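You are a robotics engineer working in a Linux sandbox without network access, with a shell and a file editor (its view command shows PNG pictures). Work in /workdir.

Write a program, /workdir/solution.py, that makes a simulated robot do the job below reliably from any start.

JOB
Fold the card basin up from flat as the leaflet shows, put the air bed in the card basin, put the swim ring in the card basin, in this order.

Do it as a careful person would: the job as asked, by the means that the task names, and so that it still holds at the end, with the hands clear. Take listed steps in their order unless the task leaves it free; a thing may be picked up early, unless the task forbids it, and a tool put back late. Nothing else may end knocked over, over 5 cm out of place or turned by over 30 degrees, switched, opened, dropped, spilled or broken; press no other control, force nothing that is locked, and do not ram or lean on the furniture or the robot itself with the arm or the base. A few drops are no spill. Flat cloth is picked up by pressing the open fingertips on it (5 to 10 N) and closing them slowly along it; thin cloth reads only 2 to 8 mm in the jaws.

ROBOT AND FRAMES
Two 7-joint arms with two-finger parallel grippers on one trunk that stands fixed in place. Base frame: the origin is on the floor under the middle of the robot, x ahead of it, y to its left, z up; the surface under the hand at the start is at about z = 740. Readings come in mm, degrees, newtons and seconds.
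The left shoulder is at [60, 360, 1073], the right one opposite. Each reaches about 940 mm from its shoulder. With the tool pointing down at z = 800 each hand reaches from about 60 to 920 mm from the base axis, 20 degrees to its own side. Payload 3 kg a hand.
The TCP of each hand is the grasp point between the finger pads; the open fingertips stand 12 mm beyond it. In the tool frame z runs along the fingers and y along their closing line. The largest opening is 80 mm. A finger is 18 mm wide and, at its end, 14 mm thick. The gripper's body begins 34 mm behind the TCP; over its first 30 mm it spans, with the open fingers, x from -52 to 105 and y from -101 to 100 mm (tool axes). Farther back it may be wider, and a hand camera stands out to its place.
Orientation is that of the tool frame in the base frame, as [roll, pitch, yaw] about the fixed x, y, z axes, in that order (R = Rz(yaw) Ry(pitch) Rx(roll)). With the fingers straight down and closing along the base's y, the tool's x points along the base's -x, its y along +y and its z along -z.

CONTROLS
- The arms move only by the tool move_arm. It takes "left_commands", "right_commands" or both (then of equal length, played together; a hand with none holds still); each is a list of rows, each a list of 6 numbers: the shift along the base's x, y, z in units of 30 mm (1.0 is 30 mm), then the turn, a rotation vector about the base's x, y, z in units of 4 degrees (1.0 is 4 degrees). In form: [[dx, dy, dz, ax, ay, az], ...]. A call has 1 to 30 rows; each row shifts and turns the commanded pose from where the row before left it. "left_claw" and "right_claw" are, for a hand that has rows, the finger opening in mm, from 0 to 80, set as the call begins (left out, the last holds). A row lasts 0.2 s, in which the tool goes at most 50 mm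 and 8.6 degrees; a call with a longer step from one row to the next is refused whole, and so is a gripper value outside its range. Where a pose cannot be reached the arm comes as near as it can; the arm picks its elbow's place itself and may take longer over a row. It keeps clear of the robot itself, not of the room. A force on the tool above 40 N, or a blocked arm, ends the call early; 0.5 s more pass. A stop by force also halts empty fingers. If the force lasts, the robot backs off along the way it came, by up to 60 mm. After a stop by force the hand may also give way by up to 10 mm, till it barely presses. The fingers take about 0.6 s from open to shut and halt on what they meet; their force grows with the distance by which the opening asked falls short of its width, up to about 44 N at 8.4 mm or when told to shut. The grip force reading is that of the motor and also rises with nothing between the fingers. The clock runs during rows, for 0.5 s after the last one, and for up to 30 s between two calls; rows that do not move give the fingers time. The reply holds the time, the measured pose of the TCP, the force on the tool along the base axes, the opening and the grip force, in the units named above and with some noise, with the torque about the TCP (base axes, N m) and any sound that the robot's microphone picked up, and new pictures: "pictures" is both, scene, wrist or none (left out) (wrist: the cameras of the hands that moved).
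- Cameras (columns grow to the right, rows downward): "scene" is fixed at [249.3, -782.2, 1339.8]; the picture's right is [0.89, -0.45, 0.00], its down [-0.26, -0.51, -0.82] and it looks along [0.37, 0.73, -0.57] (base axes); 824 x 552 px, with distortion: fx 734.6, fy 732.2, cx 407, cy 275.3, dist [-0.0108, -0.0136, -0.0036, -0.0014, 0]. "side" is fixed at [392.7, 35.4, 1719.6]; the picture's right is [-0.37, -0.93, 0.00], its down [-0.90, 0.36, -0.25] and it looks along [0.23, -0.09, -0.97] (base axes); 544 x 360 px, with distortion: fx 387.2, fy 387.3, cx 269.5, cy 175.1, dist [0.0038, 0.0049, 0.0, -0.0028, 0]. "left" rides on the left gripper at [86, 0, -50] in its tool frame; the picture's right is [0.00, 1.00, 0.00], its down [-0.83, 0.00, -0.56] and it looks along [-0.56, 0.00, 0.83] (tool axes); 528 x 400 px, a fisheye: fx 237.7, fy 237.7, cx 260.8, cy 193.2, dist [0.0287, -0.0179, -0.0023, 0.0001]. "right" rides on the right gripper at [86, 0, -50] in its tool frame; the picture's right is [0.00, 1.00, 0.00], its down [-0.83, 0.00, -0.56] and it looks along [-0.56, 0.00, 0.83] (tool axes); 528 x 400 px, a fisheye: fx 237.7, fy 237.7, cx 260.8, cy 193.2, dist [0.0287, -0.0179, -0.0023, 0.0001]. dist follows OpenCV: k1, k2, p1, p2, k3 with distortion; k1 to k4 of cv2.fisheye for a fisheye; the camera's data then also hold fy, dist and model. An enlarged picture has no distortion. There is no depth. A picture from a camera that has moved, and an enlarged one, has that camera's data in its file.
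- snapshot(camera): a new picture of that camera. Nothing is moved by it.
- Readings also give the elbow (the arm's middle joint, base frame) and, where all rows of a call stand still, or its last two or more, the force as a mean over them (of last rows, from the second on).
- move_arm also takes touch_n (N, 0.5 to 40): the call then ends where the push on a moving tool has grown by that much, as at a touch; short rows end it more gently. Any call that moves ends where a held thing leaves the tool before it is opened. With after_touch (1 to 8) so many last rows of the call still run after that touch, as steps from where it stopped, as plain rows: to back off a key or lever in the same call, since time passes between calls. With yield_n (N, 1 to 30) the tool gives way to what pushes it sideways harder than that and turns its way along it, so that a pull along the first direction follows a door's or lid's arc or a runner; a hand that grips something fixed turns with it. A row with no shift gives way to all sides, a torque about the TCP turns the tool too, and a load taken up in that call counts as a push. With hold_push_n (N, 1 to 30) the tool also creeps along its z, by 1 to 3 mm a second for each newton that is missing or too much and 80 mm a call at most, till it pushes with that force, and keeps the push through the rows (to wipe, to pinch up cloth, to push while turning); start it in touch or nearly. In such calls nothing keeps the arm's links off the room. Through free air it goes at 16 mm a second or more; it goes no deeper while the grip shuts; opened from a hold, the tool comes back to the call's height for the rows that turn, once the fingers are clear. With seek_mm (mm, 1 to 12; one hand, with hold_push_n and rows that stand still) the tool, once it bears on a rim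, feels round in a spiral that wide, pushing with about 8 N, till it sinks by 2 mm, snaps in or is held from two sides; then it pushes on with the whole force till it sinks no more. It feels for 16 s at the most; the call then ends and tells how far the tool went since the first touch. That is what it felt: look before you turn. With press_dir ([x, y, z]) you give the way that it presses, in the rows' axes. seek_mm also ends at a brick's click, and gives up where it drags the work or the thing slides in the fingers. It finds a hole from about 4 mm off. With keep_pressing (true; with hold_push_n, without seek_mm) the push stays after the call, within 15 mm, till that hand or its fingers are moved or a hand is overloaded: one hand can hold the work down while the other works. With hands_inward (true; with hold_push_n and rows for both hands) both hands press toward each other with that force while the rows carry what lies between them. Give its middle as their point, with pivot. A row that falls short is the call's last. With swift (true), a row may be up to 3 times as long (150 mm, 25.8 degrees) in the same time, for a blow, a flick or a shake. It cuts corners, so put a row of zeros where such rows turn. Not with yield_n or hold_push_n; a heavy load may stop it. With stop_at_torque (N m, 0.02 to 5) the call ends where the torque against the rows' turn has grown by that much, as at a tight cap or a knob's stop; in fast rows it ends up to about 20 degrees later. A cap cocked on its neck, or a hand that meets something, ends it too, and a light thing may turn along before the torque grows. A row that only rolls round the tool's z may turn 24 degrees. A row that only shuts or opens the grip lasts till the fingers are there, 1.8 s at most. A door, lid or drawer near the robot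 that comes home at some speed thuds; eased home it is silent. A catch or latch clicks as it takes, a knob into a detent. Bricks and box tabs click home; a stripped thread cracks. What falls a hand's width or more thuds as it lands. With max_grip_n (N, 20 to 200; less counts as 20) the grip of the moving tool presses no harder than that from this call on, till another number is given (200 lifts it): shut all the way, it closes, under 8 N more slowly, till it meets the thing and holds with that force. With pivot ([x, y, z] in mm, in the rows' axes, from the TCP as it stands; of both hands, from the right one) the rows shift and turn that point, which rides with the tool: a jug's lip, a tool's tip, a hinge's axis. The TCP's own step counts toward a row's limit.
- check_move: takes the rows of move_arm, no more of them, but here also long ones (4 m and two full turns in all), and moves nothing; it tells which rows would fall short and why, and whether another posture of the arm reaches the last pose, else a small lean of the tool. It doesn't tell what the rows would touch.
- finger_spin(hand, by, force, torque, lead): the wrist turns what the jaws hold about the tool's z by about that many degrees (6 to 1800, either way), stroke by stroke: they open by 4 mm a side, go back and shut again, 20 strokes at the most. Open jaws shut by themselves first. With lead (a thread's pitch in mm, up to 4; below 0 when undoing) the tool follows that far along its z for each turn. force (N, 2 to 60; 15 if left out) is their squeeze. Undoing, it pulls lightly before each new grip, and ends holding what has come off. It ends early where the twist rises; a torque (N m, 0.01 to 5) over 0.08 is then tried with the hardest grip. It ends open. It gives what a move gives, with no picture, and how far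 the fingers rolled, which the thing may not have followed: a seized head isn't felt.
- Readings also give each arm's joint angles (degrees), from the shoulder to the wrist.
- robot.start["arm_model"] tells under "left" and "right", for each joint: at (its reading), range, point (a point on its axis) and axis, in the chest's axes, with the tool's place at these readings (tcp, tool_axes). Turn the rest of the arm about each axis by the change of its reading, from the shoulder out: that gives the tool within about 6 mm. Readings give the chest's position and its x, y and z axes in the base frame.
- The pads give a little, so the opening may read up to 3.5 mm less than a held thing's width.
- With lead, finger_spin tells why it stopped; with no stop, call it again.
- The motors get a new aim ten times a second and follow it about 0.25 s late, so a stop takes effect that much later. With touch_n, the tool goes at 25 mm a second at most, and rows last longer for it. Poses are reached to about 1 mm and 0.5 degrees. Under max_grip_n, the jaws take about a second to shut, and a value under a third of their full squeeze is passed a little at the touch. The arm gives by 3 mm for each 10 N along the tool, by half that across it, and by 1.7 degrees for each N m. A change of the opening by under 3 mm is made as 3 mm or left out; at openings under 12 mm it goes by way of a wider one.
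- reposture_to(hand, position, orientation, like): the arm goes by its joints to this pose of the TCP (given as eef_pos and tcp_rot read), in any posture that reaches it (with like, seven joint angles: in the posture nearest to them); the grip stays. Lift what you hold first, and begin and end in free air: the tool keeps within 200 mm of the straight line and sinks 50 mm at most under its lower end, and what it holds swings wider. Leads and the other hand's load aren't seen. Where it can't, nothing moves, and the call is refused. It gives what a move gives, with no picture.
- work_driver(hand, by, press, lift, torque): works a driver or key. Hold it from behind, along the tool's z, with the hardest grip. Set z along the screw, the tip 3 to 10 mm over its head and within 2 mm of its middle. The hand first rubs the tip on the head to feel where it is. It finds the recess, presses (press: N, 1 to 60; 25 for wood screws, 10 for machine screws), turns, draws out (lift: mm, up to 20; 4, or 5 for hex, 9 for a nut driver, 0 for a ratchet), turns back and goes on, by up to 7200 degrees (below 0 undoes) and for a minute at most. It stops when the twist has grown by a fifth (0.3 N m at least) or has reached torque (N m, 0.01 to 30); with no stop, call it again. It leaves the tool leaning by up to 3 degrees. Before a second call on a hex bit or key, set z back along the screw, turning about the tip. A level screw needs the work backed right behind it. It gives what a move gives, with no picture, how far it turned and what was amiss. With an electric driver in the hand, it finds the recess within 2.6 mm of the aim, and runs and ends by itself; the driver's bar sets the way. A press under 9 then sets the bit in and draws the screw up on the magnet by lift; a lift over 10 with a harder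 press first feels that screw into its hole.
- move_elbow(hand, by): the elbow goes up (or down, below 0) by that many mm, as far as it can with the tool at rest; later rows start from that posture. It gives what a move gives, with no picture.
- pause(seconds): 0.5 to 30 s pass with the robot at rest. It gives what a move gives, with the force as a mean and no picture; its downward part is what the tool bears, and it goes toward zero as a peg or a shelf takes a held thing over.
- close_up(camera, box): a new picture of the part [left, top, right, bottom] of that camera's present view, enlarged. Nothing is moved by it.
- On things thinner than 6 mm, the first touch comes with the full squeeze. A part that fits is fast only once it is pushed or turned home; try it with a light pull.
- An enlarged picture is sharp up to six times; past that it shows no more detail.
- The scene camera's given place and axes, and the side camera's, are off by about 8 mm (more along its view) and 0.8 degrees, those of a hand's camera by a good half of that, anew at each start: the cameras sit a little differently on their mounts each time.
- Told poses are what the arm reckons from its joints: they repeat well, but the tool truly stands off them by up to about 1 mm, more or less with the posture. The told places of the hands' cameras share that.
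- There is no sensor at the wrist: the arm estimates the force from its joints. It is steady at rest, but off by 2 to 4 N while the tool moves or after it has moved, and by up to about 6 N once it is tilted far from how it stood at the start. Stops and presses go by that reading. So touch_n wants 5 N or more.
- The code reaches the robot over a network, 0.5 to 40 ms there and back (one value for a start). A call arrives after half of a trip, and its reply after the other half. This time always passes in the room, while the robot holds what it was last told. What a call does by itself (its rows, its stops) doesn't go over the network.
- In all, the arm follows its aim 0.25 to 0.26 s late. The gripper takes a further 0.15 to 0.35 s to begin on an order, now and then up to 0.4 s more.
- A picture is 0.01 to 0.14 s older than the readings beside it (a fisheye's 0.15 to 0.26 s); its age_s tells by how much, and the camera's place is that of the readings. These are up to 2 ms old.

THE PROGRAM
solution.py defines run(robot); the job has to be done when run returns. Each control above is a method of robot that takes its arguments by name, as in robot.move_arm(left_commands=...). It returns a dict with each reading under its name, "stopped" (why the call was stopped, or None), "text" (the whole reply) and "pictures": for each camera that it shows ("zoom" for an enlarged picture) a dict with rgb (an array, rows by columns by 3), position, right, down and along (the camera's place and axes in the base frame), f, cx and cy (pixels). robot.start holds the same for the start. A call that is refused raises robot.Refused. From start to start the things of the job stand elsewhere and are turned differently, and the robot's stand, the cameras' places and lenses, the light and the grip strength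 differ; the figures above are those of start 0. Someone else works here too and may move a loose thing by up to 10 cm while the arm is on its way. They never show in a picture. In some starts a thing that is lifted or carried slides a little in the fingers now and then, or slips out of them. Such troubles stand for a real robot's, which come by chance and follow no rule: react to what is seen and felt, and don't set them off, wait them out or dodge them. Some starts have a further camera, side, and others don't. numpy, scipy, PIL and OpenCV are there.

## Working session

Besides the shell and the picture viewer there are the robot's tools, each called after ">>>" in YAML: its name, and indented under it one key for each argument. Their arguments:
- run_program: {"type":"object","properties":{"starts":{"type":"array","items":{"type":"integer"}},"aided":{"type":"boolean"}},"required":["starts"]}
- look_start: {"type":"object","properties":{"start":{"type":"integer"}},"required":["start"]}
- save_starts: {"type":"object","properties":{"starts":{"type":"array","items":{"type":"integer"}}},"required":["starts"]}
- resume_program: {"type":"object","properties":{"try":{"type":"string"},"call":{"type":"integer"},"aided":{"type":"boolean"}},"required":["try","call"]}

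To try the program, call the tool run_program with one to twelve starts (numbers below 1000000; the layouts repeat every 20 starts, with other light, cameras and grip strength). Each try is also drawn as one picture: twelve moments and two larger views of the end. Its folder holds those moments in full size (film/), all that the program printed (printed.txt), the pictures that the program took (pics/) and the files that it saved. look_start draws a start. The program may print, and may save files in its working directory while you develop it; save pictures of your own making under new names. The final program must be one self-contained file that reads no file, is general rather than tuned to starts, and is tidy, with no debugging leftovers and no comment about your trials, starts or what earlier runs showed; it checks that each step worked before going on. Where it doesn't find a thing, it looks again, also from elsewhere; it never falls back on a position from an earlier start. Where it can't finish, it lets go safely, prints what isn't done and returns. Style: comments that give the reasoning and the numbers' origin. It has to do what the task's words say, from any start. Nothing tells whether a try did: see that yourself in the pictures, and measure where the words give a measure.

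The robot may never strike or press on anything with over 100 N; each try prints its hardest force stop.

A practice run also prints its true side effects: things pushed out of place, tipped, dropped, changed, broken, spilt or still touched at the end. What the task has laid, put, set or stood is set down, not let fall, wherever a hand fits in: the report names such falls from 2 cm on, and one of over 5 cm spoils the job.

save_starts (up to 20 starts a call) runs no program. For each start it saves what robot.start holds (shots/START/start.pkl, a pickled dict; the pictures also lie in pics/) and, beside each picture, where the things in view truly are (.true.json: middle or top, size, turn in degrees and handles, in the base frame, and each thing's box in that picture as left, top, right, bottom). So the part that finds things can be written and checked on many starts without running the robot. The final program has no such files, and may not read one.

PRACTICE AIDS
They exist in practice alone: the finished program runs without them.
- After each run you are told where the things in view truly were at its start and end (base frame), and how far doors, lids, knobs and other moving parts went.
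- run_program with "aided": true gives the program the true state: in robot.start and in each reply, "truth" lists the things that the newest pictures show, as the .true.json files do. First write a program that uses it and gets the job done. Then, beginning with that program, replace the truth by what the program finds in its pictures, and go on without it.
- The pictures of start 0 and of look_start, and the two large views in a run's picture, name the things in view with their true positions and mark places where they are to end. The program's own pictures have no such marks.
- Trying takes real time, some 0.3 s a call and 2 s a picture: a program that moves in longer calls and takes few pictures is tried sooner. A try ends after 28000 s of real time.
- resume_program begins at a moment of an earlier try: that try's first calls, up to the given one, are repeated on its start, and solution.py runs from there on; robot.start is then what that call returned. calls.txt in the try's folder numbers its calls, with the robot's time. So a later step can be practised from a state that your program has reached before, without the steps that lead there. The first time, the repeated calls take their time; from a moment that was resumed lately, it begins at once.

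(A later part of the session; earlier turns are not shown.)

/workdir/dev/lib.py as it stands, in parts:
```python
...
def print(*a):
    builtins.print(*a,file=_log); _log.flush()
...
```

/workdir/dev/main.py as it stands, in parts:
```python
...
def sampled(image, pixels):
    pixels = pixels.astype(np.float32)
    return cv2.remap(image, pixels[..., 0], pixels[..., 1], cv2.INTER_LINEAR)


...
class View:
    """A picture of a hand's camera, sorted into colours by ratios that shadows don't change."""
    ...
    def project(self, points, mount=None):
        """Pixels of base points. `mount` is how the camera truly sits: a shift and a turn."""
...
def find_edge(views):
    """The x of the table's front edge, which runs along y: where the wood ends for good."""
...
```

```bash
                return
            self.expected = self.card
            try:
                act()
                self.look(self.expected, self.card)
            except Snag as snag:
                print(f'{what}: {snag}')
                self.let_go_of_all()
                self.look(self.card, self.expected)
        if not done():
            raise Unfinished(f'could not {what}')

    def let_go(self, *hands):
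        """Open just enough to leave a wall, and draw out along the fingers."""
        self.arms.move({hand: [(*self.arms.aim[hand], 3), self.arms.drawn_back(hand, 45)] for hand in hands},
                       {hand: max(30, self.arms.width(hand)) for hand in hands})

    def let_go_of_all(self):
        for hand in HANDS:
            try:
                if self.held == hand:
                    self.set_down(hand, self.arms.aim[hand][0][:2], self.arms.aim[hand][1], TABLE, 80)
                elif self.arms.aim[hand][0][2] < CLEAR:
                    self.let_go(hand)
            except Snag:
                continue

    # ------------------------------------------------------------ toys

    def hover_over(self, toy):
        """Bring a hand over the toy, and follow it until it is seen right under the fingers."""
        for _ in range(6):
            if toy.place is None:
                self.search_for(toy)
            hand = 'left' if toy.place[1] > self.card['y'] else 'right'
            place, rotation = toy.place, self.grasp_heading(toy, hand)
            self.arms.move({hand: [self.arms.raised(hand, CLEAR), (place + (CLEAR - TABLE) * Z, rotation)],
                            OTHER[hand]: self.out_of_the_way(OTHER[hand], place)},
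                           {hand: 80}, step=35, turn=8)
            if not toy.find(self.views([hand])):
                toy.place = None
            elif np.linalg.norm(toy.place - place) < 12:
                return hand
        raise Snag(f'the {toy.name} does not stay in sight')

    def out_of_the_way(self, hand, place):
        """A way for the idle hand that leaves 330 mm for the other one: two hands' reach and more."""
        position, rotation = self.arms.raised(hand, CLEAR)
        position[1] = END[hand] * max(END[hand] * position[1], END[hand] * place[1] + 330)
        return [(position, rotation)]

    def search_for(self, toy):
        for x, y in ((480, 0), (480, -250), (480, 250), (420, -120), (420, 120)):
            if toy.find(self.views_from_front(x, y, 250)):
                return
        raise Unfinished(f'the {toy.name} was not found')

    def grasp_heading(self, toy, hand):
        """The bed is taken across its width, the ring along the basin's wall if it lies near one."""
        yaw = toy.yaw
        if toy is self.ring:
            u, v = self.card.local(toy.place)
            by_end = abs(v) - HALF_V > abs(u) - HALF_U
            yaw = self.card['yaw'] + 90 * by_end if gap_to(self.card, toy.place, HALF_U, HALF_V) < 80 else 0
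        middle = -50 * END[hand]
        return down(middle + wrapped(yaw - middle, 180))

    def pick_up(self, toy, lift):
        hand = self.hover_over(toy)
        rotation = self.grasp_heading(toy, hand)
        # Tips 5 mm over the table: below the toy's middle, yet the palm will clear the basin's walls.
        grasp = toy.place + (5 + TIP) * Z
        self.arms.move({hand: [(grasp + 60 * Z, rotation), (grasp + 20 * Z, rotation)]},
                       {hand: min(80, toy.width + 26)})
        self.arms.move({hand: [(grasp, rotation, 4)]}, touch_n=8)
        if self.arms.reading['stopped']:
            raise Snag(f'a finger came down on something beside the {toy.name}')
        self.arms.grip(hand, 0, max_grip_n=20)      # the gentlest grip there is
        if not 0.3 * toy.width < self.arms.width(hand) < toy.width + 8:
            self.arms.grip(hand, 80, 3)
            raise Snag(f'the {toy.name} is not in the jaws')
        self.held = hand
        self.carry(hand, [(grasp + lift * Z, rotation)])
        return hand

    def carry(self, hand, way):
        width = self.arms.width(hand)
        try:
            self.arms.move({hand: way}, carrying=True, step=15, turn=5)
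        finally:
            if self.arms.width(hand) < width - 10 or 'held thing left' in self.arms.reading['text']:
                self.held = None
        if not self.held:
            raise Snag('the toy has slipped out of the fingers')

    def set_down(self, hand, spot, rotation, floor, opening):
        """Lower the toy till it stands; by touch, since it may have slid in the fingers."""
        self.arms.move({hand: [(np.array([*spot, floor + 4.5 + TIP]), rotation)]}, step=5, touch_n=6)
        self.held = None
        self.arms.grip(hand, opening, 4)
        self.arms.move({hand: [self.arms.raised(hand, CLEAR)]})

    def make_room(self, cards):
        """Set aside a toy that lies where the card, in these places, or the fingers round it will be."""
        def in_the_way(point, toy, places, margin):
            # The blank reaches 115 by 200 mm from its middle; a finger at an ear 140 across.
            return any(gap_to(card, point, 140, 200) < toy.length / 2 + margin for card in places)

        for toy in (self.bed, self.ring):
            for _ in range(4):
                if toy.place is None or not in_the_way(toy.place, toy, cards, 5):
                    break
                # The strip along the table's front, straight out on the toy's own side, is free.
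                spot = np.array([max(self.edge + 130, 450), self.card['y'], TABLE])
                outward = np.sign(toy.place[1] - self.card['y'])
                while in_the_way(spot, toy, cards + self.half_circle() + [self.at_work()], 30):
                    spot += 10 * outward * Y
                try:
                    hand = self.pick_up(toy, lift=15)
                    position, rotation = self.arms.aim[hand]
                    self.carry(hand, [(np.array([*spot[:2], position[2]]), rotation)])
                    self.set_down(hand, spot[:2], rotation, TABLE, 80)
                except Snag as snag:
                    print(f'set the {toy.name} aside: {snag}')
                    self.let_go_of_all()
                if not toy.find(self.views()):
                    self.search_for(toy)
                self.look(self.card)

    def in_basin(self, toy):
        """Whether the toy was last seen on the floor, by a toy's half width from the walls."""
        return toy.place is not None and gap_to(self.card, toy.place, HALF_U - 18, HALF_V - 22) == 0

    def put_in(self, toy):
        hand = self.pick_up(toy, lift=75)   # clears the 49 mm walls even if the toy droops
        # The bed lies across the basin and is held along it; the ring is held across it.
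        rotation = down(self.card['yaw']) if toy is self.bed else across(hand, self.card['yaw'])
        spot = self.card.point(0, toy.spot, self.arms.aim[hand][0][2] - TABLE)
        self.arms.move({OTHER[hand]: self.out_of_the_way(OTHER[hand], spot)}, step=35)
        self.carry(hand, [(spot, rotation), (spot - 50 * Z, rotation)])
        self.set_down(hand, spot[:2], rotation, TABLE + 2, toy.width + 14)
        toy.find(self.views([hand]))

    # ------------------------------------------------------------ placing the card

    def at_edge(self):
        """Where the near wall overhangs the table by half, so that a finger gets under it."""
        return self.card.changed({'x': self.edge + 24 + HALF_U, 'y': 50.0, 'yaw': 0.0})

    def at_work(self):
        """Where the floor is well on the table, and not too near the robot for the elbows."""
        return self.card.changed({'x': max(410.0, self.edge + 20 + HALF_U), 'y': 20.0, 'yaw': 0.0})

    def half_circle(self):
        return [self.at_edge().changed({'yaw': yaw}) for yaw in range(0, 180, 10)]

    def lies(self, goal, x, y, yaw):
        return all(abs(self.card[key] - goal[key]) <= limit for key, limit in zip(PLACE, (x, y, yaw)))

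    def press(self, tips):
        """Set fingertips on the card and press with about 15 N (the arm gives 3 mm for 10 N).

        The last millimetres go at under 4 mm/s: a faster touch on the hard table is a blow.
        """
        def at(hand, height):
            return tips[hand][0] + (TIP + 0.5 + height) * Z, tips[hand][1]

        self.arms.move({hand: [at(hand, 70), at(hand, 5)] for hand in tips}, step=25, turn=8)
        self.arms.move({hand: [(*at(hand, 0), 3), (*at(hand, -4.75), 7)] for hand in tips})

    def drag(self):
        """Press both hands on the card and draw it toward the edge, turning it by 35 degrees at most.

        The hands stand on a line that stays near y, which suits both arms and keeps
        them off the leaflet behind the blank.
        """
        self.make_room(between(self.card, self.at_edge(), 8) + self.half_circle())
        card, goal = self.card, self.at_edge()
        if abs(card['yaw']) > 35:
            goal = between(card, goal, 2)[0]
        line = (card['yaw'] - goal['yaw']) / 2 - card['yaw']

        def tips(place, height):
            heading = place['yaw'] + line
            return {hand: (place.point(height=height) + 112 * END[hand] * ray(heading + 90, X, Y),
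                           across(hand, heading)) for hand in HANDS}

        self.arms.move({hand: [pose] for hand, pose in tips(card, 140).items()}, dict.fromkeys(HANDS, 50),
                       step=30, turn=8)
        self.press(tips(card, 2))
        self.expected = goal
        # 8 mm or 3 degrees a row: drawn faster, the pads stick and slip.
        rows = int(max(4, np.linalg.norm(goal.point() - card.point()) / 8, abs(goal['yaw'] - card['yaw']) / 3))
        height = self.arms.aim['left'][0][2] - TABLE
        self.arms.move({hand: [(*tips(place, height)[hand], 1) for place in between(card, goal, rows)]
                        for hand in HANDS})

    def take_wall(self, hand, side, angle, v, radius=34.0):
        """Grip a raised long wall at v and bring it to this angle."""
        wall, now = LongWall(self.card, side, v, hand), min(self.card['wall', side], 90)
        self.arms.move({hand: [wall.grip(now, 75), wall.grip(now, radius)]}, {hand: 30}, step=25, turn=8)
        self.shut_on_wall(hand)
        self.arms.move({hand: [(*wall.grip(angle, radius), 3)]})
        return wall

    def shut_on_wall(self, hand):
        self.arms.grip(hand, 0, max_grip_n=200)
        if not 0.8 < self.arms.width(hand) < 4:
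            raise Snag('the long wall is not in the jaws')

    # ------------------------------------------------------------ long walls

    def scoop(self):
        """Lift the overhanging near wall with the right hand and crease it; ends gripping it.

        Closed jaws can't come level at the table's edge, so the hand leans 60 degrees
        and lifts the wall on one pad, which follows the edge so that it never slides up.
        """
        card, opening = self.card, 80
        wall = LongWall(card, -1, -55, 'right')

        def lifting(angle):
            return wall.pad(wall.outside(angle), np.interp(angle, [40, 68], [60, 68]), opening,
                            np.interp(angle, [0, 15, 30, 60], [22, 20.3, 19.5, 18.5]))

        touching, rotation = lifting(0)
        under = touching - 5 * Z
        wide = under - 1.5 * wall.face(60)
        above = wide + 34 * wall.along(60)
        self.arms.move({'right': [(above + 90 * Z, rotation), (above + 10 * Z, rotation)]},
                       {'right': opening, 'left': 76}, step=25, turn=8)
        self.press({'left': (card.point(0, 55, 2), across('left', card['yaw']))})
        self.arms.move({'right': [(above, rotation), (wide, rotation, 4), (under, rotation, 1), (touching, rotation, 2)]
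                        + [(*lifting(angle), 1) for angle in range(4, 69, 4)]})
        # Close in steps, moving in as the jaws narrow, so that the pad keeps its place on the wall.
        position, rotation = wall.grip(68, 39.5)
        for opening in (60, 40, 20, 0):
            self.arms.move({'right': [(position + max(0, opening / 2 - 1) * wall.face(68), rotation, 2)]},
                           {'right': opening}, max_grip_n=200)
        self.shut_on_wall('right')
        self.expected = card.changed({('wall', -1): 60.0})
        # The left hand waits wide of the circle that the right one will sweep.
        self.arms.move({'left': [self.arms.drawn_back('left', 60), (np.array([450, 520, 1000.0]), across('left'))]},
                       step=30)
        # The crease springs back by about half: 122 degrees, all the hand can lean, leave 60.
        self.arms.move({'right': [(*wall.grip(angle, 39.5), 1) for angle in [*range(74, 123, 6), *range(114, 77, -6)]]})

    def swing_round(self):
        """With the near wall in the right hand, turn the card till that wall is the far one."""
        start = self.expected.changed({'yaw': wrapped(self.card['yaw'] + 90) - 90})
        goal = self.at_edge().changed({'yaw': -180.0})

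        def holding(card, lift, angle):
            return LongWall(card, -1, -55, 'right', lift).grip(angle, 39.5)

        # Lifted on the held side, the flaps pass over the table's edge when they come back in.
        way = [holding(start, 0, 72), (*holding(start, 33, 52), 5)]
        way += [(*holding(card, 33, 52), 1) for card in between(start, goal, 30)]
        way += [(*holding(goal, 8, 62), 3), (*holding(goal, 2, 68), 3)]
        self.expected = between(start, goal, 1)[0]
        self.arms.move({'right': way}, carrying=True)
        self.let_go('right')

    def turn_first_wall_away(self):
        if max(self.card[wall] for wall in WALLS) < LIFTED:
            self.bring_to_edge()
            self.scoop()
        else:
            # The wall is up, but the card was lost on its way round: take it again.
            if self.card['wall', 1] > self.card['wall', -1]:
                self.card = self.expected = self.card.half_turned()
            self.arms.move({'left': [(np.array([450, 520, 1000.0]), across('left'))]}, step=30)
            self.arms.take_posture('right', ELBOW_UP)
            self.take_wall('right', -1, 72, -55, 39.5)
        self.swing_round()

    def first_wall_is_far(self):
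        if abs(self.card['yaw']) > 90:
            self.card = self.card.half_turned()
        return self.card['wall', 1] >= LIFTED and abs(self.card['yaw']) < 30

    def bring_to_edge(self):
        self.achieve("draw the blank to the table's edge", lambda: self.lies(self.at_edge(), 3, 15, 2), self.drag, 8)
        self.expected = self.card

    def lift_second_wall(self):
        self.bring_to_edge()
        self.scoop()
        self.slide_to_work(39.5)

    def slide_to_work(self, radius=None):
        """Slide the card by its near wall; without the grip's `radius`, take that wall first."""
        if radius is None:
            radius = 34.0
            self.take_wall('right', -1, max(78, min(self.card['wall', -1], 88)), -55)
        angle, goal = max(78, min(self.card['wall', -1], 88)), self.at_work()
        self.expected = self.expected.changed({key: goal[key] for key in PLACE})
        self.arms.move({'right': [LongWall(goal, -1, -55, 'right', lift=1).grip(angle, radius)]}, step=8, turn=3)
        self.let_go('right')

    def settle(self):
        """See that the card is where the hands can work on it, with no toy in the way."""
        self.make_room(between(self.card, self.at_work(), 4))
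        self.achieve('slide the card into place', lambda: self.lies(self.at_work(), 12, 25, 6), self.slide_to_work)
        self.expected = self.card

    def stand_wall(self, side):
        """Sweep a wall in to 150 degrees, the crease's limit, so that it springs back to upright.

        The other hand holds the card by the opposite wall.
        """
        self.settle()
        hand = 'left' if side > 0 else 'right'
        self.take_wall(OTHER[hand], -side, 84 if self.card['wall', -side] >= UPRIGHT else 78, -62 * END[hand])
        wall, opening = LongWall(self.card, side, 58 * END[hand], hand), 30

        def pushing(angle):
            return wall.pad(wall.outside(angle, 38), 90, opening, 0)

        position, rotation = wall.pad(wall.outside(min(55, self.card['wall', side] - 6)), 90, opening, 9, gap=2)
        self.arms.move({hand: [(position + 40 * Z, rotation), (position, rotation)]}, {hand: opening})
        self.expected = self.card.changed({('wall', side): 85.0})
        self.arms.move({hand: [(*pushing(90), 6)] + [(*pushing(angle), 1) for angle in np.linspace(90, 150, 15)[1:]]})
        self.arms.call('pause', seconds=10)     # a crease that is held takes more set
        self.arms.move({hand: [(*pushing(angle), 1) for angle in np.linspace(150, 90, 8)[1:]]
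                        + [(*wall.grip(85, 45), 3), wall.grip(85, 80)]})
        self.let_go(OTHER[hand])

    # ------------------------------------------------------------ ears and end walls

    def fold_ear(self, side, end):
        """Push an ear in with a finger's back while the other hand holds its wall."""
        self.settle()
        card, hand, opening = self.card, 'left' if end > 0 else 'right', 30
        # With the wall at 80 degrees the ear's tip rides clear of the floor.
        wall = self.take_wall(OTHER[hand], side, 80, -62 * end)

        def pushing(angle):
            return ear_pose(card, side, end, 80, angle, opening)

        def above(position, rotation):
            return np.array([*position[:2], TABLE + 75]), down(lean_and_yaw(hand, rotation)[1])

        position, rotation = pushing(0)
        beside = position + 12 * side * card.u, rotation
        self.arms.move({hand: [above(*beside), beside]}, {hand: opening}, turn=8)
        self.expected = card.changed({('ear', side, end): 78.0, ('wall', side): 86.0})
        # Going on 45 mm along the floor folds it far past square; it springs back to nearly square.
        position, rotation = pushing(90)
        clear = position + 15 * end * card.v, rotation
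        self.arms.move({hand: [(*pushing(0), 3)] + [(*pushing(angle), 1) for angle in np.arange(7.5, 91, 7.5)]
                        + [(position - 45 * end * card.v, rotation, 8), (*clear, 8), above(*clear)]})
        # A wall stays where it is let go, and only an upright one keeps its ears under the wall top.
        self.arms.move({OTHER[hand]: [(*wall.grip(89), 3)]})
        self.let_go(OTHER[hand])

    def roll_end(self, end):
        """Raise an end wall, roll its inner wall over the ears and press the tabs into the floor."""
        self.settle()
        card, hand, opening = self.card, 'left' if end > 0 else 'right', 36
        holder, flap = OTHER[hand], EndFlap(card, end)
        self.arms.move({hand: [(np.array([480, 220 * end, TABLE + 160]), down(0))]}, step=35, turn=8)
        self.arms.take_posture(hand, ELBOW_WIDE)
        wall, pivot = self.take_wall(holder, -1, 84, -74 * end), card.point(0, -end * HALF_V)

        def tilted(tilt, angle=84):
            (position, rotation), turn = wall.grip(angle), turned(card.u, end * tilt)
            return pivot + turn @ (position - pivot), turn @ rotation

        def outer_pad(point, lean, rows=3):
            return (*flap.pose(point, lean, opening / 2), rows)

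        def inner_pad(point, rows=3):
            return (*flap.pose(point, 0, -opening / 2), rows)

        def inner_back(point, lean, rows=3):
            return (*flap.pose(point, lean, -opening / 2 - 12), rows)

        def under_tip(tilt, outer, inner, lean, depth=16, gap=1):
            point = flap.tip(tilt, outer, inner) - depth * ray(90 - lean) + gap * ray(-lean)
            return flap.pose(point, lean, opening / 2)

        # Tilting the card by 10 degrees lifts the flap's tip 50 mm: room for a finger under it.
        self.arms.move({holder: [(*tilted(tilt), 1) for tilt in np.linspace(0, 10, 7)[1:]]})
        self.arms.move({hand: [under_tip(10, 0, 0, 35, -40, 5), under_tip(10, 0, 0, 35, 16, 5),
                               (*under_tip(10, 0, 0, 35), 2)]}, {hand: opening}, turn=8)
        # The pad keeps the tip up while the card is laid down again; all three creases give a little.
        stages = [(7, 7, 13, 35), (4, 15, 30, 33), (0, 30, 48, 28)]
        self.arms.move({holder: [(*tilted(stage[0]), 3) for stage in stages] + [(*tilted(0, 88), 4)],
                        hand: [(*under_tip(*stage), 3) for stage in stages] + [(*under_tip(0, 45, 62, 25), 4)]})
        self.expected = card.changed(dict(zip(FLAPS[end], (48.0, 42.0, 0.0))))
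        # The outer wall stops at the ears, and the pad creases the inner wall over it to level.
        self.arms.move({hand: [outer_pad((28, 76), 20, 4), outer_pad((8, 82), 15), outer_pad(flap.over(100, 34), 15)]
                        + [outer_pad(flap.over(angle, 34), lean, 2)
                           for angle, lean in ((115, 15), (130, 15), (145, 15), (160, 15), (170, 10), (178, 10))]})
        # That finger is now on the wrong side. Let the flap spring back, and come again with the other.
        self.arms.move({hand: [outer_pad(point, 15) for point in ((-30, 70), (0, 90), (40, 100))]
                        + [inner_back((45, 100), 15), inner_back((45, 76), 15)]})
        self.arms.move({hand: [inner_back((20, 76), 15), inner_back((-1, 79), 15), inner_back(flap.over(137, 38), 15, 4)]
                        + [inner_back(flap.over(angle, 38), lean, 2) for angle, lean in ((150, 12), (165, 8), (180, 4))]
                        + [inner_pad(point) for point in ((-25, 40), (-23, 30), (-21.5, 20), (-20.5, 10))]})
        clicks = self.arms.clicks
        for opening in (26, 16):
            self.arms.grip(hand, opening, max_grip_n=200)
        self.expected = card.changed({**dict.fromkeys(FLAPS[end], 90.0), ('ear', -1, end): 90.0, ('ear', 1, end): 90.0})
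        self.seat_tabs(hand, flap, clicks)
        self.locked.add(end)
        self.let_go(hand, holder)

    def seat_tabs(self, hand, flap, clicks):
        """Hold the double wall loosely at its own 7 mm, and press on its top with the palm.

        Wider, the tabs stand on the floor beside their slots; squeezed, the pads keep
        them from dropping in. Each of the two clicks as it goes home.
        """
        def pressing(depth):
            # The finished wall's top is 49 mm high, and its middle 2.5 mm inside the crease.
            return flap.pose((-2.5, 2 + OUTER - PALM - TIP - depth), 0, 0)

        for opening in (7.5, 7.0, 6.6, 7.5):
            self.arms.grip(hand, opening, 4)
            self.arms.grip(OTHER[hand], 30, 3)      # lets the card centre itself in the jaws
            self.arms.move({hand: [(*pressing(-4), 2), (*pressing(4.5), 9)]})
            if self.arms.clicks >= clicks + 2:
                return
            self.arms.move({hand: [(*pressing(-7), 3)]}, {hand: 14})
        raise Snag('the tabs have not clicked home')

    # ------------------------------------------------------------ the whole job

    def fold_basin(self):
        """The leaflet's order: long walls, ears, end walls."""
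        self.survey()
        self.achieve('lift the first long wall', self.first_wall_is_far, self.turn_first_wall_away, 4)
        self.achieve('lift the second long wall', lambda: self.card['wall', -1] >= LIFTED, self.lift_second_wall)
        self.posture = ELBOW_OUT
        self.look(self.card)
        for side in (1, -1):
            self.achieve('stand a long wall up', lambda: self.card['wall', side] >= UPRIGHT,
                         lambda: self.stand_wall(side))
        for end in (1, -1):
            for side in (-1, 1):
                self.achieve('fold an ear in', lambda: self.card['ear', side, end] >= 55,
                             lambda: self.fold_ear(side, end))
        for end in (1, -1):
            self.achieve('close an end wall', lambda: end in self.locked, lambda: self.roll_end(end))

    def fill_basin(self, toy):
        self.achieve(f'put the {toy.name} in', lambda: self.in_basin(toy), lambda: self.put_in(toy), 5)


def run(robot):
    job = Job(robot)
    to_do = [('fold the card basin', job.fold_basin),
             ('put the air bed in it', lambda: job.fill_basin(job.bed)),
             ('put the swim ring in it', lambda: job.fill_basin(job.ring))]
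    try:
        while to_do:
            to_do[0][1]()
            to_do.pop(0)
        print('Done: the basin is folded, with the air bed and the swim ring in it.')
    except (Snag, Unfinished) as trouble:
        job.let_go_of_all()
        print(f'Stopped: {trouble}. Not done:', ', '.join(what for what, _ in to_do))
E
cd /workdir; cat > dev/wrap.py <<'E'
"""dev only: logs calls and estimates against truth"""
import sys,pickle,builtins,traceback,time
import numpy as np, kin
import main as M
A=np.array
_log=open('log.txt','w')
def log(*a): builtins.print(*a,file=_log); _log.flush()
M.print=lambda *a: (log('!!',*a),builtins.print(*a))
def I(v): return '('+','.join(f'{x:.0f}'.replace('-0','0') for x in v)+')'
SKIP={'call','move','grip','take_posture','go','views','<listcomp>','<lambda>','achieve','run'}
class Proxy:
    def __init__(s,r): s.r=r; s.start=r.start; s.Refused=r.Refused; s.truth={}; s.n=0; s.note(r.start); s.last=r.start
    def note(s,r):
        for t in r.get('truth') or []:
            if 'top' not in t: s.truth[t['name']]=dict(t,t=r.get('t'))
    def __getattr__(s,name):
        def go(**k):
            who=[f'{f.name}:{f.lineno}' for f in traceback.extract_stack() if f.filename.endswith('main.py') and f.name not in SKIP]
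            s.n+=1
            try: r=getattr(s.r,name)(**k)
            except s.Refused as e: log(f'#{s.n}',who[-1:],name,'REFUSED',str(e)[:150]); raise
            s.note(r); s.last=r
            if name in('move_arm','reposture_to','pause'):
                extra=[l for l in r['text'].split('\n') if not l.startswith(('left_','right_','t:','chest','left joints','right joints','stops so far'))]
                hs=[h for h in M.HANDS if r[h+'_eef_pos'][2]<860 or any(any(abs(x)>1e-6 for x in row) for row in k.get(h+'_commands',[])) or k.get('hand')==h]
                if name!='pause' or extra: log(f"#{s.n} [{r['t']:.0f}] {who[-1] if who else ''}",*[f"{h[0]}:{I(r[h+'_eef_pos'])} F{I(r[h+'_contact_force'])} w{r[h+'_gripper_width']:.1f} s{kin.swivel(h,r[h+'_joint angles']):.0f}{I(r[h+'_joint angles'][3:7])}" for h in hs],('>> '+'|'.join(extra)[:200]) if extra else '')
            return r
        return go
def true_card(p,ref):
    T=p.truth
    if 'card basin' not in T: return None
    t=T['card basin']; yaw=t['yaw']-90; yaw=ref['yaw']+M.wrapped(yaw-ref['yaw'],180)
    c=M.Card(x=t['centre'][0],y=t['centre'][1],yaw=yaw)
    flip=1 if abs(M.wrapped(t['yaw']+90-yaw))<90 else -1
    for n,q in T.items():
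        if 'now' not in q or not n.startswith('card basin') or q['t']!=t['t']: continue
        e=flip*(1 if 'left' in n else -1); sd=flip*(1 if 'back' in n else -1)
        k=('ear',sd,e) if 'ear' in n else ('flap',e,0) if 'outer' in n else ('flap',e,1) if 'top' in n else ('flap',e,2) if 'inner' in n else ('wall',sd)
        c[k]=q['now']
    return c
def show(c):
    g=lambda ks:' '.join(f"{c[k]:.0f}".replace('-0','0') if k in c else '?' for k in ks)
    return f"({c['x']:.1f},{c['y']:.1f},{c['yaw']:.1f}) W {g(M.WALLS)} E {g(M.EARS)} R {g(M.FLAPS[-1])} L {g(M.FLAPS[1])}"
def report(j,what):
    p=j.robot; t=true_card(p,j.card); o=''
    for toy in(j.bed,j.ring):
        q=p.truth.get(toy.name)
        if toy.place is not None: o+=f" {toy.name[-4:]}{I(toy.place[:2])}"+(f"e{I(toy.place[:2]-A(q['centre'][:2]))}" if q else '')
    log(f'== #{p.n} {what} est',show(j.card),o)
    if t: log('        true',show(t))
    pickle.dump(dict(card=dict(j.card),edge=j.edge,mounts=j.mounts,locked=j.locked,posture=j.posture,toys=[(y.place,y.yaw) for y in(j.bed,j.ring)],true=t and dict(t)),open(f'state_{p.n:03d}.pkl','wb'))
def hook(name):
    f=getattr(M.Job,name)
    def g(j,*a,**k):
        t0=time.process_time(); r=f(j,*a,**k); report(j,name)
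        if name=='survey': log('   edge',j.edge,{h:np.round(m,2).tolist() for h,m in j.mounts.items()})
        return r
    setattr(M.Job,name,g)
hook('survey'); hook('look')
def restore(robot,path):
    d=pickle.load(open(path,'rb')); j=M.Job(Proxy(robot)); j.card=j.expected=M.Card(d['card']); j.edge=d['edge']; j.mounts.update(d['mounts']); j.locked=d['locked']; j.posture=d['posture']
    for y,(p,a) in zip((j.bed,j.ring),d['toys']): y.place,y.yaw=p,a
    return j
def run(robot):
    try: M.run(Proxy(robot))
    except Exception: log(traceback.format_exc()); raise
E
cat > mk <<'E'
#!/bin/bash
# builds dev/main.py from src; with "final" also copies it to solution.py, with "dev" makes the logging wrapper
cd /workdir; cat src/[1-9]_*.py > dev/main.py; python3 -c "import sys; sys.path.insert(0,'dev'); import main" || exit 1
[ "$1" = final ] && cp dev/main.py solution.py
[ "$1" = dev ] && printf "import sys; sys.path.insert(0,'/workdir/dev')\nfrom wrap import run\n" > solution.py
exit 0
E
cat > lg <<'E'
#!/bin/bash
# lg RUNDIR-glob [all]: estimates, troubles and big forces
for d in runs/$1*/; do echo "### $d"; python3 - $d/log.txt "$2" <<'P'
import sys,re
for l in open(sys.argv[1]):
    l=l.rstrip(); F=[abs(int(x)) for m in re.findall(r'F\(([^)]*)\)',l) for x in m.split(',')]
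    if sys.argv[2]=='all' or '>>' in l or l.startswith('!!') or (F and max(F)>22) or 'REFUSED' in l or (not l.startswith('#') and sys.argv[2]!='bad') or 'Error' in l:
        l=re.sub(r' E 0 0 0 0 R 0 0 0 L 0 0 0','',l); l=l.replace('; the commanded pose is now the measured one','')
        print(l[:230])
P
done
E
chmod +x mk lg; ./mk dev; wc dev/main.py
```

```text
 1161  6992 57711 dev/main.py
```

>>> run_program:
  starts: [11]
  aided: true

```text
start 11: the program ran to its end; ended at 684 s after 390 calls; force stops 3, the hardest at 45 N; side effects: none; picture: runs/060_start11/film.png
truly, at the start (base frame, mm): card basin middle [484.0, 42.0, 741.0], turned -94.0 degrees; air bed middle [462.0, -224.0, 749.0], turned -39.0 degrees; card basin top [488.0, 42.0, 742.0], turned -94.0 degrees; swim ring middle [461.0, 389.0, 749.0], turned -113.0 degrees; card basin right back ear middle [566.0, -92.0, 741.0], turned to 0.0 degrees (shut 90.0, open 0.0); card basin leaflet middle [730.0, 42.0, 873.0], turned -107.0 degrees; card basin right inner wall middle [473.0, -133.0, 741.0], turned to 0.0 degrees (shut 90.0, open 0.0); card basin right wall top middle [474.0, -108.0, 741.0], turned to 0.0 degrees (shut 90.0, open 0.0); card basin right outer wall middle [476.0, -82.0, 741.0], turned to 0.0 degrees (shut 90.0, open 0.0); card basin left inner wall middle [496.0, 218.0, 741.0], turned to 0.0 degrees (shut 90.0, open 0.0); card basin left wall top middle [494.0, 192.0, 741.0], turned to 0.0 degrees (shut 90.0, open 0.0); card basin back wall middle [576.0, 36.0, 741.0], turned to -0.0 degrees (shut 90.0, open 0.0); card basin left outer wall middle [493.0, 167.0, 741.0], turned to 0.0 degrees (shut 90.0, open 0.0); card basin left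 back ear middle [583.0, 165.0, 741.0], turned to 0.0 degrees (shut 90.0, open 0.0); card basin left front ear middle [403.0, 177.0, 741.0], turned to 0.0 degrees (shut 90.0, open 0.0); card basin right front ear middle [385.0, -80.0, 741.0], turned to 0.0 degrees (shut 90.0, open 0.0)
truly, at the end (base frame, mm): card basin middle [414.0, 36.0, 741.0], turned 92.0 degrees; air bed middle [449.0, -258.0, 749.0], turned -39.0 degrees; card basin top [410.0, 36.0, 742.0], turned 92.0 degrees; swim ring middle [461.0, 389.0, 749.0], turned -113.0 degrees; card basin right wall top middle [410.0, 135.0, 788.0], turned to 89.3 degrees (shut 90.0, open 0.0); card basin left inner wall middle [420.0, -136.0, 754.0], turned to -0.3 degrees (shut 90.0, open 0.0); card basin right front ear middle [449.0, 136.0, 765.0], turned to 89.6 degrees (shut 90.0, open 0.0); card basin right outer wall middle [410.0, 137.0, 765.0], turned to 89.4 degrees (shut 90.0, open 0.0); card basin right inner wall middle [410.0, 132.0, 765.0], turned to 89.8 degrees (shut 90.0, open 0.0); card basin left front ear middle [460.0, -72.0, 765.0], turned to 67.4 degrees (shut 90.0, open 0.0); card basin left wall top middle [420.0, -114.0, 742.0], turned to 28.7 degrees (shut 90.0, open 0.0); card basin right back ear middle [370.0, 133.0, 765.0], turned to 89.6 degrees (shut 90.0, open 0.0); card basin left back ear middle [376.0, -75.0, 765.0], turned to 68.1 degrees (shut 90.0, open 0.0); card basin left outer wall middle [419.0, -88.0, 741.0], turned to -0.0 degrees (shut 90.0, open 0.0); card basin front wall middle [483.0, 39.0, 765.0], turned to 87.0 degrees (shut 90.0, open 0.0); card basin back wall middle [344.0, 34.0, 765.0], turned to 87.0 degrees (shut 90.0, open 0.0)
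truly, parts that move: card basin right back ear turns from 90 (shut) to 0 (open) degrees: 0 at the start, -9.8 to 90 on the way, 89.6 at the end; card basin right inner wall turns from 90 (shut) to 0 (open) degrees: 0 at the start, 0 to 102.6 on the way, 89.8 at the end; card basin right wall top turns from 90 (shut) to 0 (open) degrees: 0 at the start, 0 to 100.7 on the way, 89.3 at the end; card basin right outer wall turns from 90 (shut) to 0 (open) degrees: 0 at the start, -0.1 to 90.5 on the way, 89.4 at the end; card basin left inner wall turns from 90 (shut) to 0 (open) degrees: 0 at the start, -0.6 to 13.1 on the way, -0.3 at the end; card basin left wall top turns from 90 (shut) to 0 (open) degrees: 0 at the start, 0 to 44.3 on the way, 28.7 at the end; card basin back wall turns from 90 (shut) to 0 (open) degrees: -0 at the start, -0 to 145.6 on the way, 87 at the end; card basin left outer wall turns from 90 (shut) to 0 (open) degrees: 0 at the start, 0 to 23.6 on the way, -0 at the end
lift the second long wall: stopped in row 2 (left hand): the force on the tool passed its limit at 40 N (the readings are from after the stop); the commanded pose is now the measured one
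lift the second long wall: stopped in row 2 (left hand): the force on the tool passed its limit at 40 N (the readings are from after the stop); the commanded pose is now the measured one
close an end wall: stopped in row 28 (right hand): the force on the tool passed its limit at 45 N (the readings are from after the stop); the commanded pose is now the measured one
close an end wall: the tabs have not clicked home
close an end wall: the tabs have not clicked home
Stopped: could not close an end wall. Not done: fold the card basin, put the air bed in it, put the swim ring in it
```

```bash
cd /workdir; ./lg 060
```

```text
### runs/060_start11/
== #11 survey est (484.4,42.6,-3.6) W 0 0   bed(463,-224)e(1,0) ring(459,387)e(-2,-2)
        true (484.0,42.0,-4.0) W 0 0
   edge 280.8775510204082 {'left': [0.53, -4.55, -14.46, -0.51, 0.44, 0.0], 'right': [-2.55, -1.26, -1.21, 0.01, -0.06, -0.33]}
#20 [27] set_down:795 r:(450,-257,757) F(-1,1,0) w39.4 s24(146,-70,24,12) >> stopped in row 4 (right hand): the force on the tool changed by as much as was asked; the commanded pose now lies on the row's line, as far along as the 
== #32 look est (484.5,42.8,-3.7) W 1 0 E -1 0 0 0 R -1 0 1 L -2 1 2   bed(450,-258)e(1,0) ring(459,387)e(-2,-2)
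        true (484.0,42.0,-4.0) W 0 0
== #43 look est (387.0,49.4,-0.6) W -1 1 E 0 0 -1 0 R 1 -3 0 L -1 0 2   bed(450,-257)e(1,1) ring(459,387)e(-2,-2)
        true (387.0,49.0,-1.0) W 0 0
== #68 look est (374.8,49.9,-0.2) W 2 1 E 0 0 -1 -1 R 0 -1 2 L -1 0 2   bed(449,-257)e(0,1) ring(461,387)e(0,-2)
        true (375.0,50.0,0.0) W ? 0
== #96 look est (372.6,51.7,-179.8) W 57 1 E 0 0 0 0 R -1 -1 3 L -1 0 2   bed(449,-258)e(0,0) ring(461,387)e(0,-2)
        true (372.0,52.0,-180.0) W 58 0
#104 [161] scoop:935 l:(374,106,754) F(0,0,1) w75.9 s35(144,-80,34,4) r:(291,-4,778) F(-1,-1,0) w1.8 s-18(148,-62,2,33) >> stopped in row 2 (left hand): the force on the tool passed its limit at 40 N (the readings are from after t
!! lift the second long wall: stopped in row 2 (left hand): the force on the tool passed its limit at 40 N (the readings are from after the stop)
== #113 look est (388.8,53.1,2.0) W 35 57 E 0 0 0 0 R -1 0 2 L -1 0 4   bed(449,-257)e(0,1) ring(461,387)e(0,-2)
        true (389.0,53.0,2.0) W 36 58
== #124 look est (376.0,50.3,0.7) W 34 57 E 0 1 0 0 R -1 -1 3 L -1 -1 3   bed(450,-257)e(1,1) ring(461,387)e(0,-2)
        true (376.0,50.0,1.0) W 36 58
#132 [205] scoop:935 l:(377,106,755) F(1,0,0) w75.9 s32(144,-77,32,3) r:(298,-6,778) F(-1,-1,-1) w1.8 s-20(149,-58,0,28) >> stopped in row 2 (left hand): the force on the tool passed its limit at 40 N (the readings are from after 
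!! lift the second long wall: stopped in row 2 (left hand): the force on the tool passed its limit at 40 N (the readings are from after the stop)
== #141 look est (392.6,51.7,2.4) W 38 57 E 0 0 0 0 R -1 0 4 L -1 2 2   bed(449,-258)e(0,0) ring(461,387)e(0,-2)
        true (392.0,52.0,2.0) W 36 57 E 0 0 0 0 R 0 0 0 L 1 0 0
== #152 look est (375.8,50.3,0.2) W 36 57 E 0 0 0 0 R -1 -2 3 L -1 1 1   bed(450,-257)e(1,1) ring(461,387)e(0,-2)
        true (375.0,50.0,0.0) W 36 57
== #172 look est (411.6,18.1,0.1) W 60 57 E 0 0 0 0 R 0 -2 4 L -2 1 2   bed(449,-257)e(0,1) ring(461,387)e(0,-2)
        true (411.0,18.0,0.0) W 58 57 E 0 0 0 0 R 1 0 0 L 0 0 0
== #179 look est (411.8,17.4,0.1) W 60 57 E 0 0 0 0 R -1 -1 4 L -1 1 1   bed(449,-258)e(0,0) ring(461,387)e(0,-2)
        true (411.0,18.0,0.0) W 58 57 E 0 0 0 0 R 1 0 0 L 0 0 0
== #194 look est (413.0,17.0,0.6) W 61 86 E 0 0 -1 -1 R -2 0 6 L -1 1 1   bed(449,-258)e(0,0) ring(461,387)e(0,-2)
        true (413.0,17.0,0.0) W 58 87 E 0 0 -1 -1 R 0 0 0 L 0 0 0
== #209 look est (413.2,16.8,0.8) W 86 83 E -1 -1 -1 -1 R -1 -2 5 L -1 0 2   bed(450,-258)e(1,0) ring(461,387)e(0,-2)
        true (413.0,17.0,1.0) W 86 84 E -1 -1 -1 -1 R 0 0 0 L 0 0 0
== #224 look est (413.6,17.3,1.1) W 87 83 E -1 78 -1 -1 R -2 -3 6 L -1 -1 2   bed(449,-258)e(0,0) ring(461,387)e(0,-2)
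        true (413.0,17.0,1.0) W 87 84 E -1 75 -1 -1 R 0 0 0 L 0 0 0
== #239 look est (413.7,17.3,1.1) W 87 87 E -1 77 -1 79 R -1 -3 6 L 0 -1 2   bed(449,-257)e(0,1) ring(461,387)e(0,-2)
        true (413.0,17.0,1.0) W 87 87 E -1 75 -1 75 R 0 0 0 L 0 0 0
== #254 look est (414.0,17.3,1.2) W 87 87 E 78 77 -1 80 R -1 -4 6 L 0 -2 2   bed(449,-258)e(0,0) ring(461,387)e(0,-2)
        true (414.0,18.0,1.0) W 87 87 E 75 75 -1 75 R 0 0 0 L 0 0 0
== #269 look est (414.1,17.5,1.5) W 87 87 E 77 77 80 79 R 0 -5 5 L 0 -2 2   bed(450,-258)e(1,0) ring(461,387)e(0,-2)
        true (414.0,18.0,1.0) W 87 87 E 75 75 75 75 R 0 0 0 L 0 0 0
#283 [479] seat_tabs:1118 l:(412,116,762) F(0,0,1) w6.6 s69(141,-94,65,90) r:(346,-59,775) F(-1,0,-1) w1.8 s41(144,-82,41,10) >> stopped in row 2 (left hand): the held thing left the tool
#286 [485] seat_tabs:1120 l:(412,116,755) F(1,2,12) w7.7 s69(140,-95,64,91) r:(346,-59,775) F(-1,0,0) w29.7 s41(144,-82,41,11) >> heard: click, click
== #294 look est (415.5,19.3,1.6) W 87 87 E 75 90 76 90 R 2 -3 3 L 90 90 90   bed(449,-258)e(0,0) ring(461,387)e(0,-2)
        true (415.0,18.0,2.0) W 88 87 E 75 90 75 90 R 1 1 1 L 89 89 90
#305 [527] roll_end:1096 l:(343,92,775) F(1,-1,1) w1.8 s43(148,-84,42,11) r:(419,-78,782) F(-1,0,6) w35.6 s63(136,-87,63,89) >> stopped in row 28 (right hand): the force on the tool passed its limit at 45 N (the readings are from 
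!! close an end wall: stopped in row 28 (right hand): the force on the tool passed its limit at 45 N (the readings are from after the stop)
== #314 look est (415.1,21.2,2.2) W 90 91 E 71 90 76 90 R 3 21 3 L 90 90 90   bed(450,-257)e(1,1) ring(461,387)e(0,-2)
        true (414.0,20.0,2.0) W 90 91 E 70 90 70 90 R 1 28 0 L 89 89 90
!! close an end wall: the tabs have not clicked home
== #352 look est (414.7,25.1,2.4) W 87 87 E 66 90 76 90 R 6 23 1 L 90 90 90   bed(450,-258)e(1,0) ring(461,387)e(0,-2)
        true (414.0,24.0,2.0) W 87 88 E 68 90 67 90 R 4 28 0 L 89 89 90
!! close an end wall: the tabs have not clicked home
== #390 look est (414.1,37.3,2.3) W 87 87 E 68 90 76 90 R 1 21 4 L 90 90 90   bed(450,-258)e(1,0) ring(461,387)e(0,-2)
        true (414.0,36.0,2.0) W 87 87 E 68 90 67 90 R 0 29 0 L 89 89 90
!! Stopped: could not close an end wall. Not done: fold the card basin, put the air bed in it, put the swim ring in it
```

```bash
cd /workdir; grep -E '^#(9[7-9]|10[0-4]|27[0-9]|28[0-2]|29[5-9]|30[0-5]) ' runs/060_start11/log.txt | cut -c1-170; sed -n '100,106p;294,296p' runs/060_start11/calls.txt; wc -l src/*
```

```text
#97 [144] scoop:927 r:(280,-4,784) F(0,0,1) w80.1 s-24(148,-73,4,50) 
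#98 [148] press:865 l:(372,106,760) F(0,0,0) w75.9 s35(145,-79,34,3) r:(279,-4,784) F(0,0,1) w80.1 s-24(148,-73,4,50) 
#99 [150] press:866 l:(372,107,754) F(-2,4,16) w75.9 s35(145,-80,34,4) r:(279,-4,784) F(0,1,1) w80.1 s-24(148,-73,4,50) 
#100 [156] scoop:930 l:(372,107,754) F(-2,3,16) w75.9 s35(145,-80,34,4) r:(325,-4,792) F(-4,-1,-2) w80.1 s-15(147,-61,4,27) 
#101 [157] scoop:935 l:(373,106,754) F(-1,2,15) w75.9 s35(145,-80,34,4) r:(316,-4,788) F(-2,0,0) w60.3 s-16(147,-62,3,29) 
#102 [159] scoop:935 l:(373,106,754) F(-1,2,16) w75.9 s35(145,-80,34,4) r:(307,-4,784) F(0,-2,-2) w40.7 s-17(148,-62,3,31) 
#103 [160] scoop:935 l:(373,106,754) F(-1,2,15) w75.9 s35(145,-80,34,4) r:(298,-4,780) F(-2,-2,-2) w19.8 s-18(148,-63,2,33) 
#104 [161] scoop:935 l:(374,106,754) F(0,0,1) w75.9 s35(144,-80,34,4) r:(291,-4,778) F(-1,-1,0) w1.8 s-18(148,-62,2,33) >> stopped in row 2 (left hand): the force on the 
#270 [447] roll_end:1059 l:(481,220,900) F(-1,-1,0) w80.1 s30(145,-46,44,51) 
#271 [449] roll_end:1060 l:(480,220,900) F(0,-1,1) w80.1 s66(142,-73,72,66) 
#272 [452] take_wall:898 r:(345,-59,774) F(0,1,0) w30.1 s41(144,-83,41,12) 
#273 [453] shut_on_wall:904 r:(346,-59,774) F(0,1,0) w1.8 s41(144,-83,41,12) 
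#274 [454] take_wall:900 r:(344,-58,774) F(0,0,0) w1.8 s40(145,-87,41,16) 
#275 [456] roll_end:1081 r:(344,-65,779) F(0,0,1) w1.8 s40(148,-98,31,20) 
#276 [458] roll_end:1082 l:(409,195,800) F(0,2,0) w36.1 s80(153,-92,39,58) r:(344,-65,779) F(0,-1,0) w1.8 s40(148,-98,31,20) 
#277 [461] roll_end:1086 l:(410,159,822) F(0,2,-1) w36.3 s77(152,-93,47,73) r:(347,-59,776) F(0,1,0) w1.8 s42(144,-82,41,10) 
#278 [466] roll_end:1090 l:(413,69,806) F(0,2,4) w36.1 s72(141,-92,59,91) r:(347,-59,775) F(1,0,0) w1.8 s41(144,-82,41,11) 
#279 [470] roll_end:1094 l:(410,195,819) F(0,0,1) w36.1 s73(153,-91,55,73) r:(346,-59,775) F(0,1,1) w1.8 s41(144,-82,41,10) 
#280 [476] roll_end:1096 l:(412,116,762) F(-1,-1,2) w36.3 s70(140,-94,65,90) r:(346,-59,775) F(0,1,-1) w1.8 s41(144,-82,41,10) 
#281 [477] roll_end:1101 l:(412,115,762) F(0,-3,2) w26.6 s69(141,-94,65,90) r:(346,-58,775) F(0,2,0) w1.8 s41(144,-82,41,10) 
#282 [478] roll_end:1101 l:(411,114,762) F(-2,-6,1) w16.7 s69(140,-94,65,90) r:(347,-57,775) F(2,6,0) w1.8 s42(144,-82,41,10) 
#295 [498] roll_end:1059 r:(480,-220,900) F(-2,0,0) w80.1 s30(145,-46,44,51) 
#296 [500] roll_end:1060 r:(480,-220,900) F(1,0,0) w80.1 s66(142,-74,72,67) 
#297 [502] take_wall:898 l:(342,90,775) F(0,0,1) w30.1 s42(148,-86,42,13) 
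#298 [504] shut_on_wall:904 l:(343,91,775) F(0,-1,0) w1.8 s42(148,-86,42,13) 
#299 [505] take_wall:900 l:(341,91,775) F(0,0,0) w1.8 s42(149,-91,42,18) 
#300 [506] roll_end:1081 l:(341,98,779) F(0,0,0) w1.8 s43(152,-102,32,22) 
#301 [509] roll_end:1082 l:(341,98,779) F(0,0,0) w1.8 s43(152,-102,32,22) r:(421,-158,800) F(-1,0,-1) w35.6 s80(148,-91,39,60) 
#302 [512] roll_end:1086 l:(343,91,776) F(0,0,2) w2.0 s42(148,-86,41,13) r:(420,-122,822) F(0,-1,-2) w35.9 s72(147,-90,43,74) 
#303 [517] roll_end:1090 l:(343,91,775) F(-1,1,2) w1.8 s42(148,-85,41,12) r:(417,-32,805) F(0,0,0) w35.6 s68(136,-88,55,89) 
#304 [521] roll_end:1094 l:(343,91,775) F(-1,0,3) w1.8 s43(148,-85,42,12) r:(421,-158,819) F(0,-1,-1) w35.6 s68(149,-88,51,74) 
#305 [527] roll_end:1096 l:(343,92,775) F(1,-1,1) w1.8 s43(148,-84,42,11) r:(419,-78,782) F(-1,0,6) w35.6 s63(136,-87,63,89) >> stopped in row 28 (right hand): the force 
100 155.8 s move_arm
101 157.2 s move_arm
102 158.7 s move_arm
103 160.1 s move_arm
104 161.2 s move_arm
105 162.9 s move_arm
106 165.2 s move_arm
294 494.6 s snapshot
295 498.2 s move_arm
296 500.0 s reposture_to
  156 src/1_base.py
  242 src/2_vision.py
  103 src/3_arms.py
   92 src/4_geom.py
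  568 src/5_job.py
 1161 total
```

```bash
cd /workdir; cat > dev/off.py <<'E'
import sys,glob,json,pickle; sys.path.insert(0,'/workdir/dev')
from main import *
def load(f,m):
    p=json.load(open(f[:-4]+'.json')); p['rgb']=cv2.imread(f)[...,::-1].copy()
    v=View('left' if 'left' in f else 'right',p,m); v.rgb=p['rgb']; return v
def state(run,k=0): return pickle.load(open(sorted(glob.glob(run+'/state_*.pkl'))[k],'rb'))
def pics(run): return sorted(f for f in glob.glob(run+'/pics/*.png') if ('left' in f or 'right' in f))
E
python3 - <<'P'
import sys; sys.path.insert(0,'dev')
from off import *
run='runs/060_start11'; s=state(run); fs=pics(run); print(fs[:8])
vs=[load(f,s['mounts']) for f in fs[:6]]
xs,ys=np.meshgrid(np.arange(255,300,1.),np.arange(-100,200,2.),indexing='ij'); g=np.stack([xs,ys,np.full(xs.shape,740.)],-1)
np.set_printoptions(linewidth=220,precision=0,suppress=True)
for v in vs[2:]:
    print(v.place,find_edge([v])); print(np.median(sampled(v.warmth,v.project(g)),axis=1))
cv2.imwrite('tmp/v.png',np.hstack([v.rgb[...,::-1] for v in vs[3:6]]))
P
```

```text
['runs/060_start11/pics/000_left.png', 'runs/060_start11/pics/000_right.png', 'runs/060_start11/pics/003_left.png', 'runs/060_start11/pics/004_right.png', 'runs/060_start11/pics/012_left.png', 'runs/060_start11/pics/013_right.png', 'runs/060_start11/pics/016_right.png', 'runs/060_start11/pics/029_left.png']
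[366. 185. 976.] None
[ 0.  0.  0.  0.  0.  0.  0.  0.  0.  0.  0.  0.  0.  0.  0.  0.  0.  0.  0.  0.  0.  0.  0.  0.  0.  0.  0.  0.  0.  2.  4. 17. 33. 50. 66. 67. 67. 67. 68. 68. 68. 69. 69. 69. 69.]
[364. -94. 979.] None
[ 0.  0.  0.  0.  0.  0.  0.  0.  0.  0.  0.  0.  0.  0.  0.  0.  0.  0.  0.  0.  0.  0.  0.  0.  0.  0.  0.  0.  0.  0.  0.  0.  0.  0.  0.  0.  4. 11. 28. 44. 57. 67. 68. 68. 69.]
[468. 328. 947.] 280.0759493670886
[ 9.  9.  9. 10. 10. 10. 10. 10. 10. 10. 10. 10. 10. 10.  9.  9.  9.  9.  9.  9.  9. 10. 12. 15. 20. 25. 31. 38. 44. 48. 50. 51. 51. 51. 52. 51. 51. 49. 49. 47. 46. 46. 46. 46. 46.]
[ 469. -240.  949.] 281.640522875817
[26. 26. 26. 26. 26. 26. 26. 26. 26. 26. 26. 26. 25. 26. 26. 26. 26. 26. 26. 26. 26. 26. 27. 28. 29. 30. 33. 38. 42. 47. 53. 57. 61. 63. 64. 65. 66. 66. 66. 67. 67. 67. 67. 67. 68.]
```

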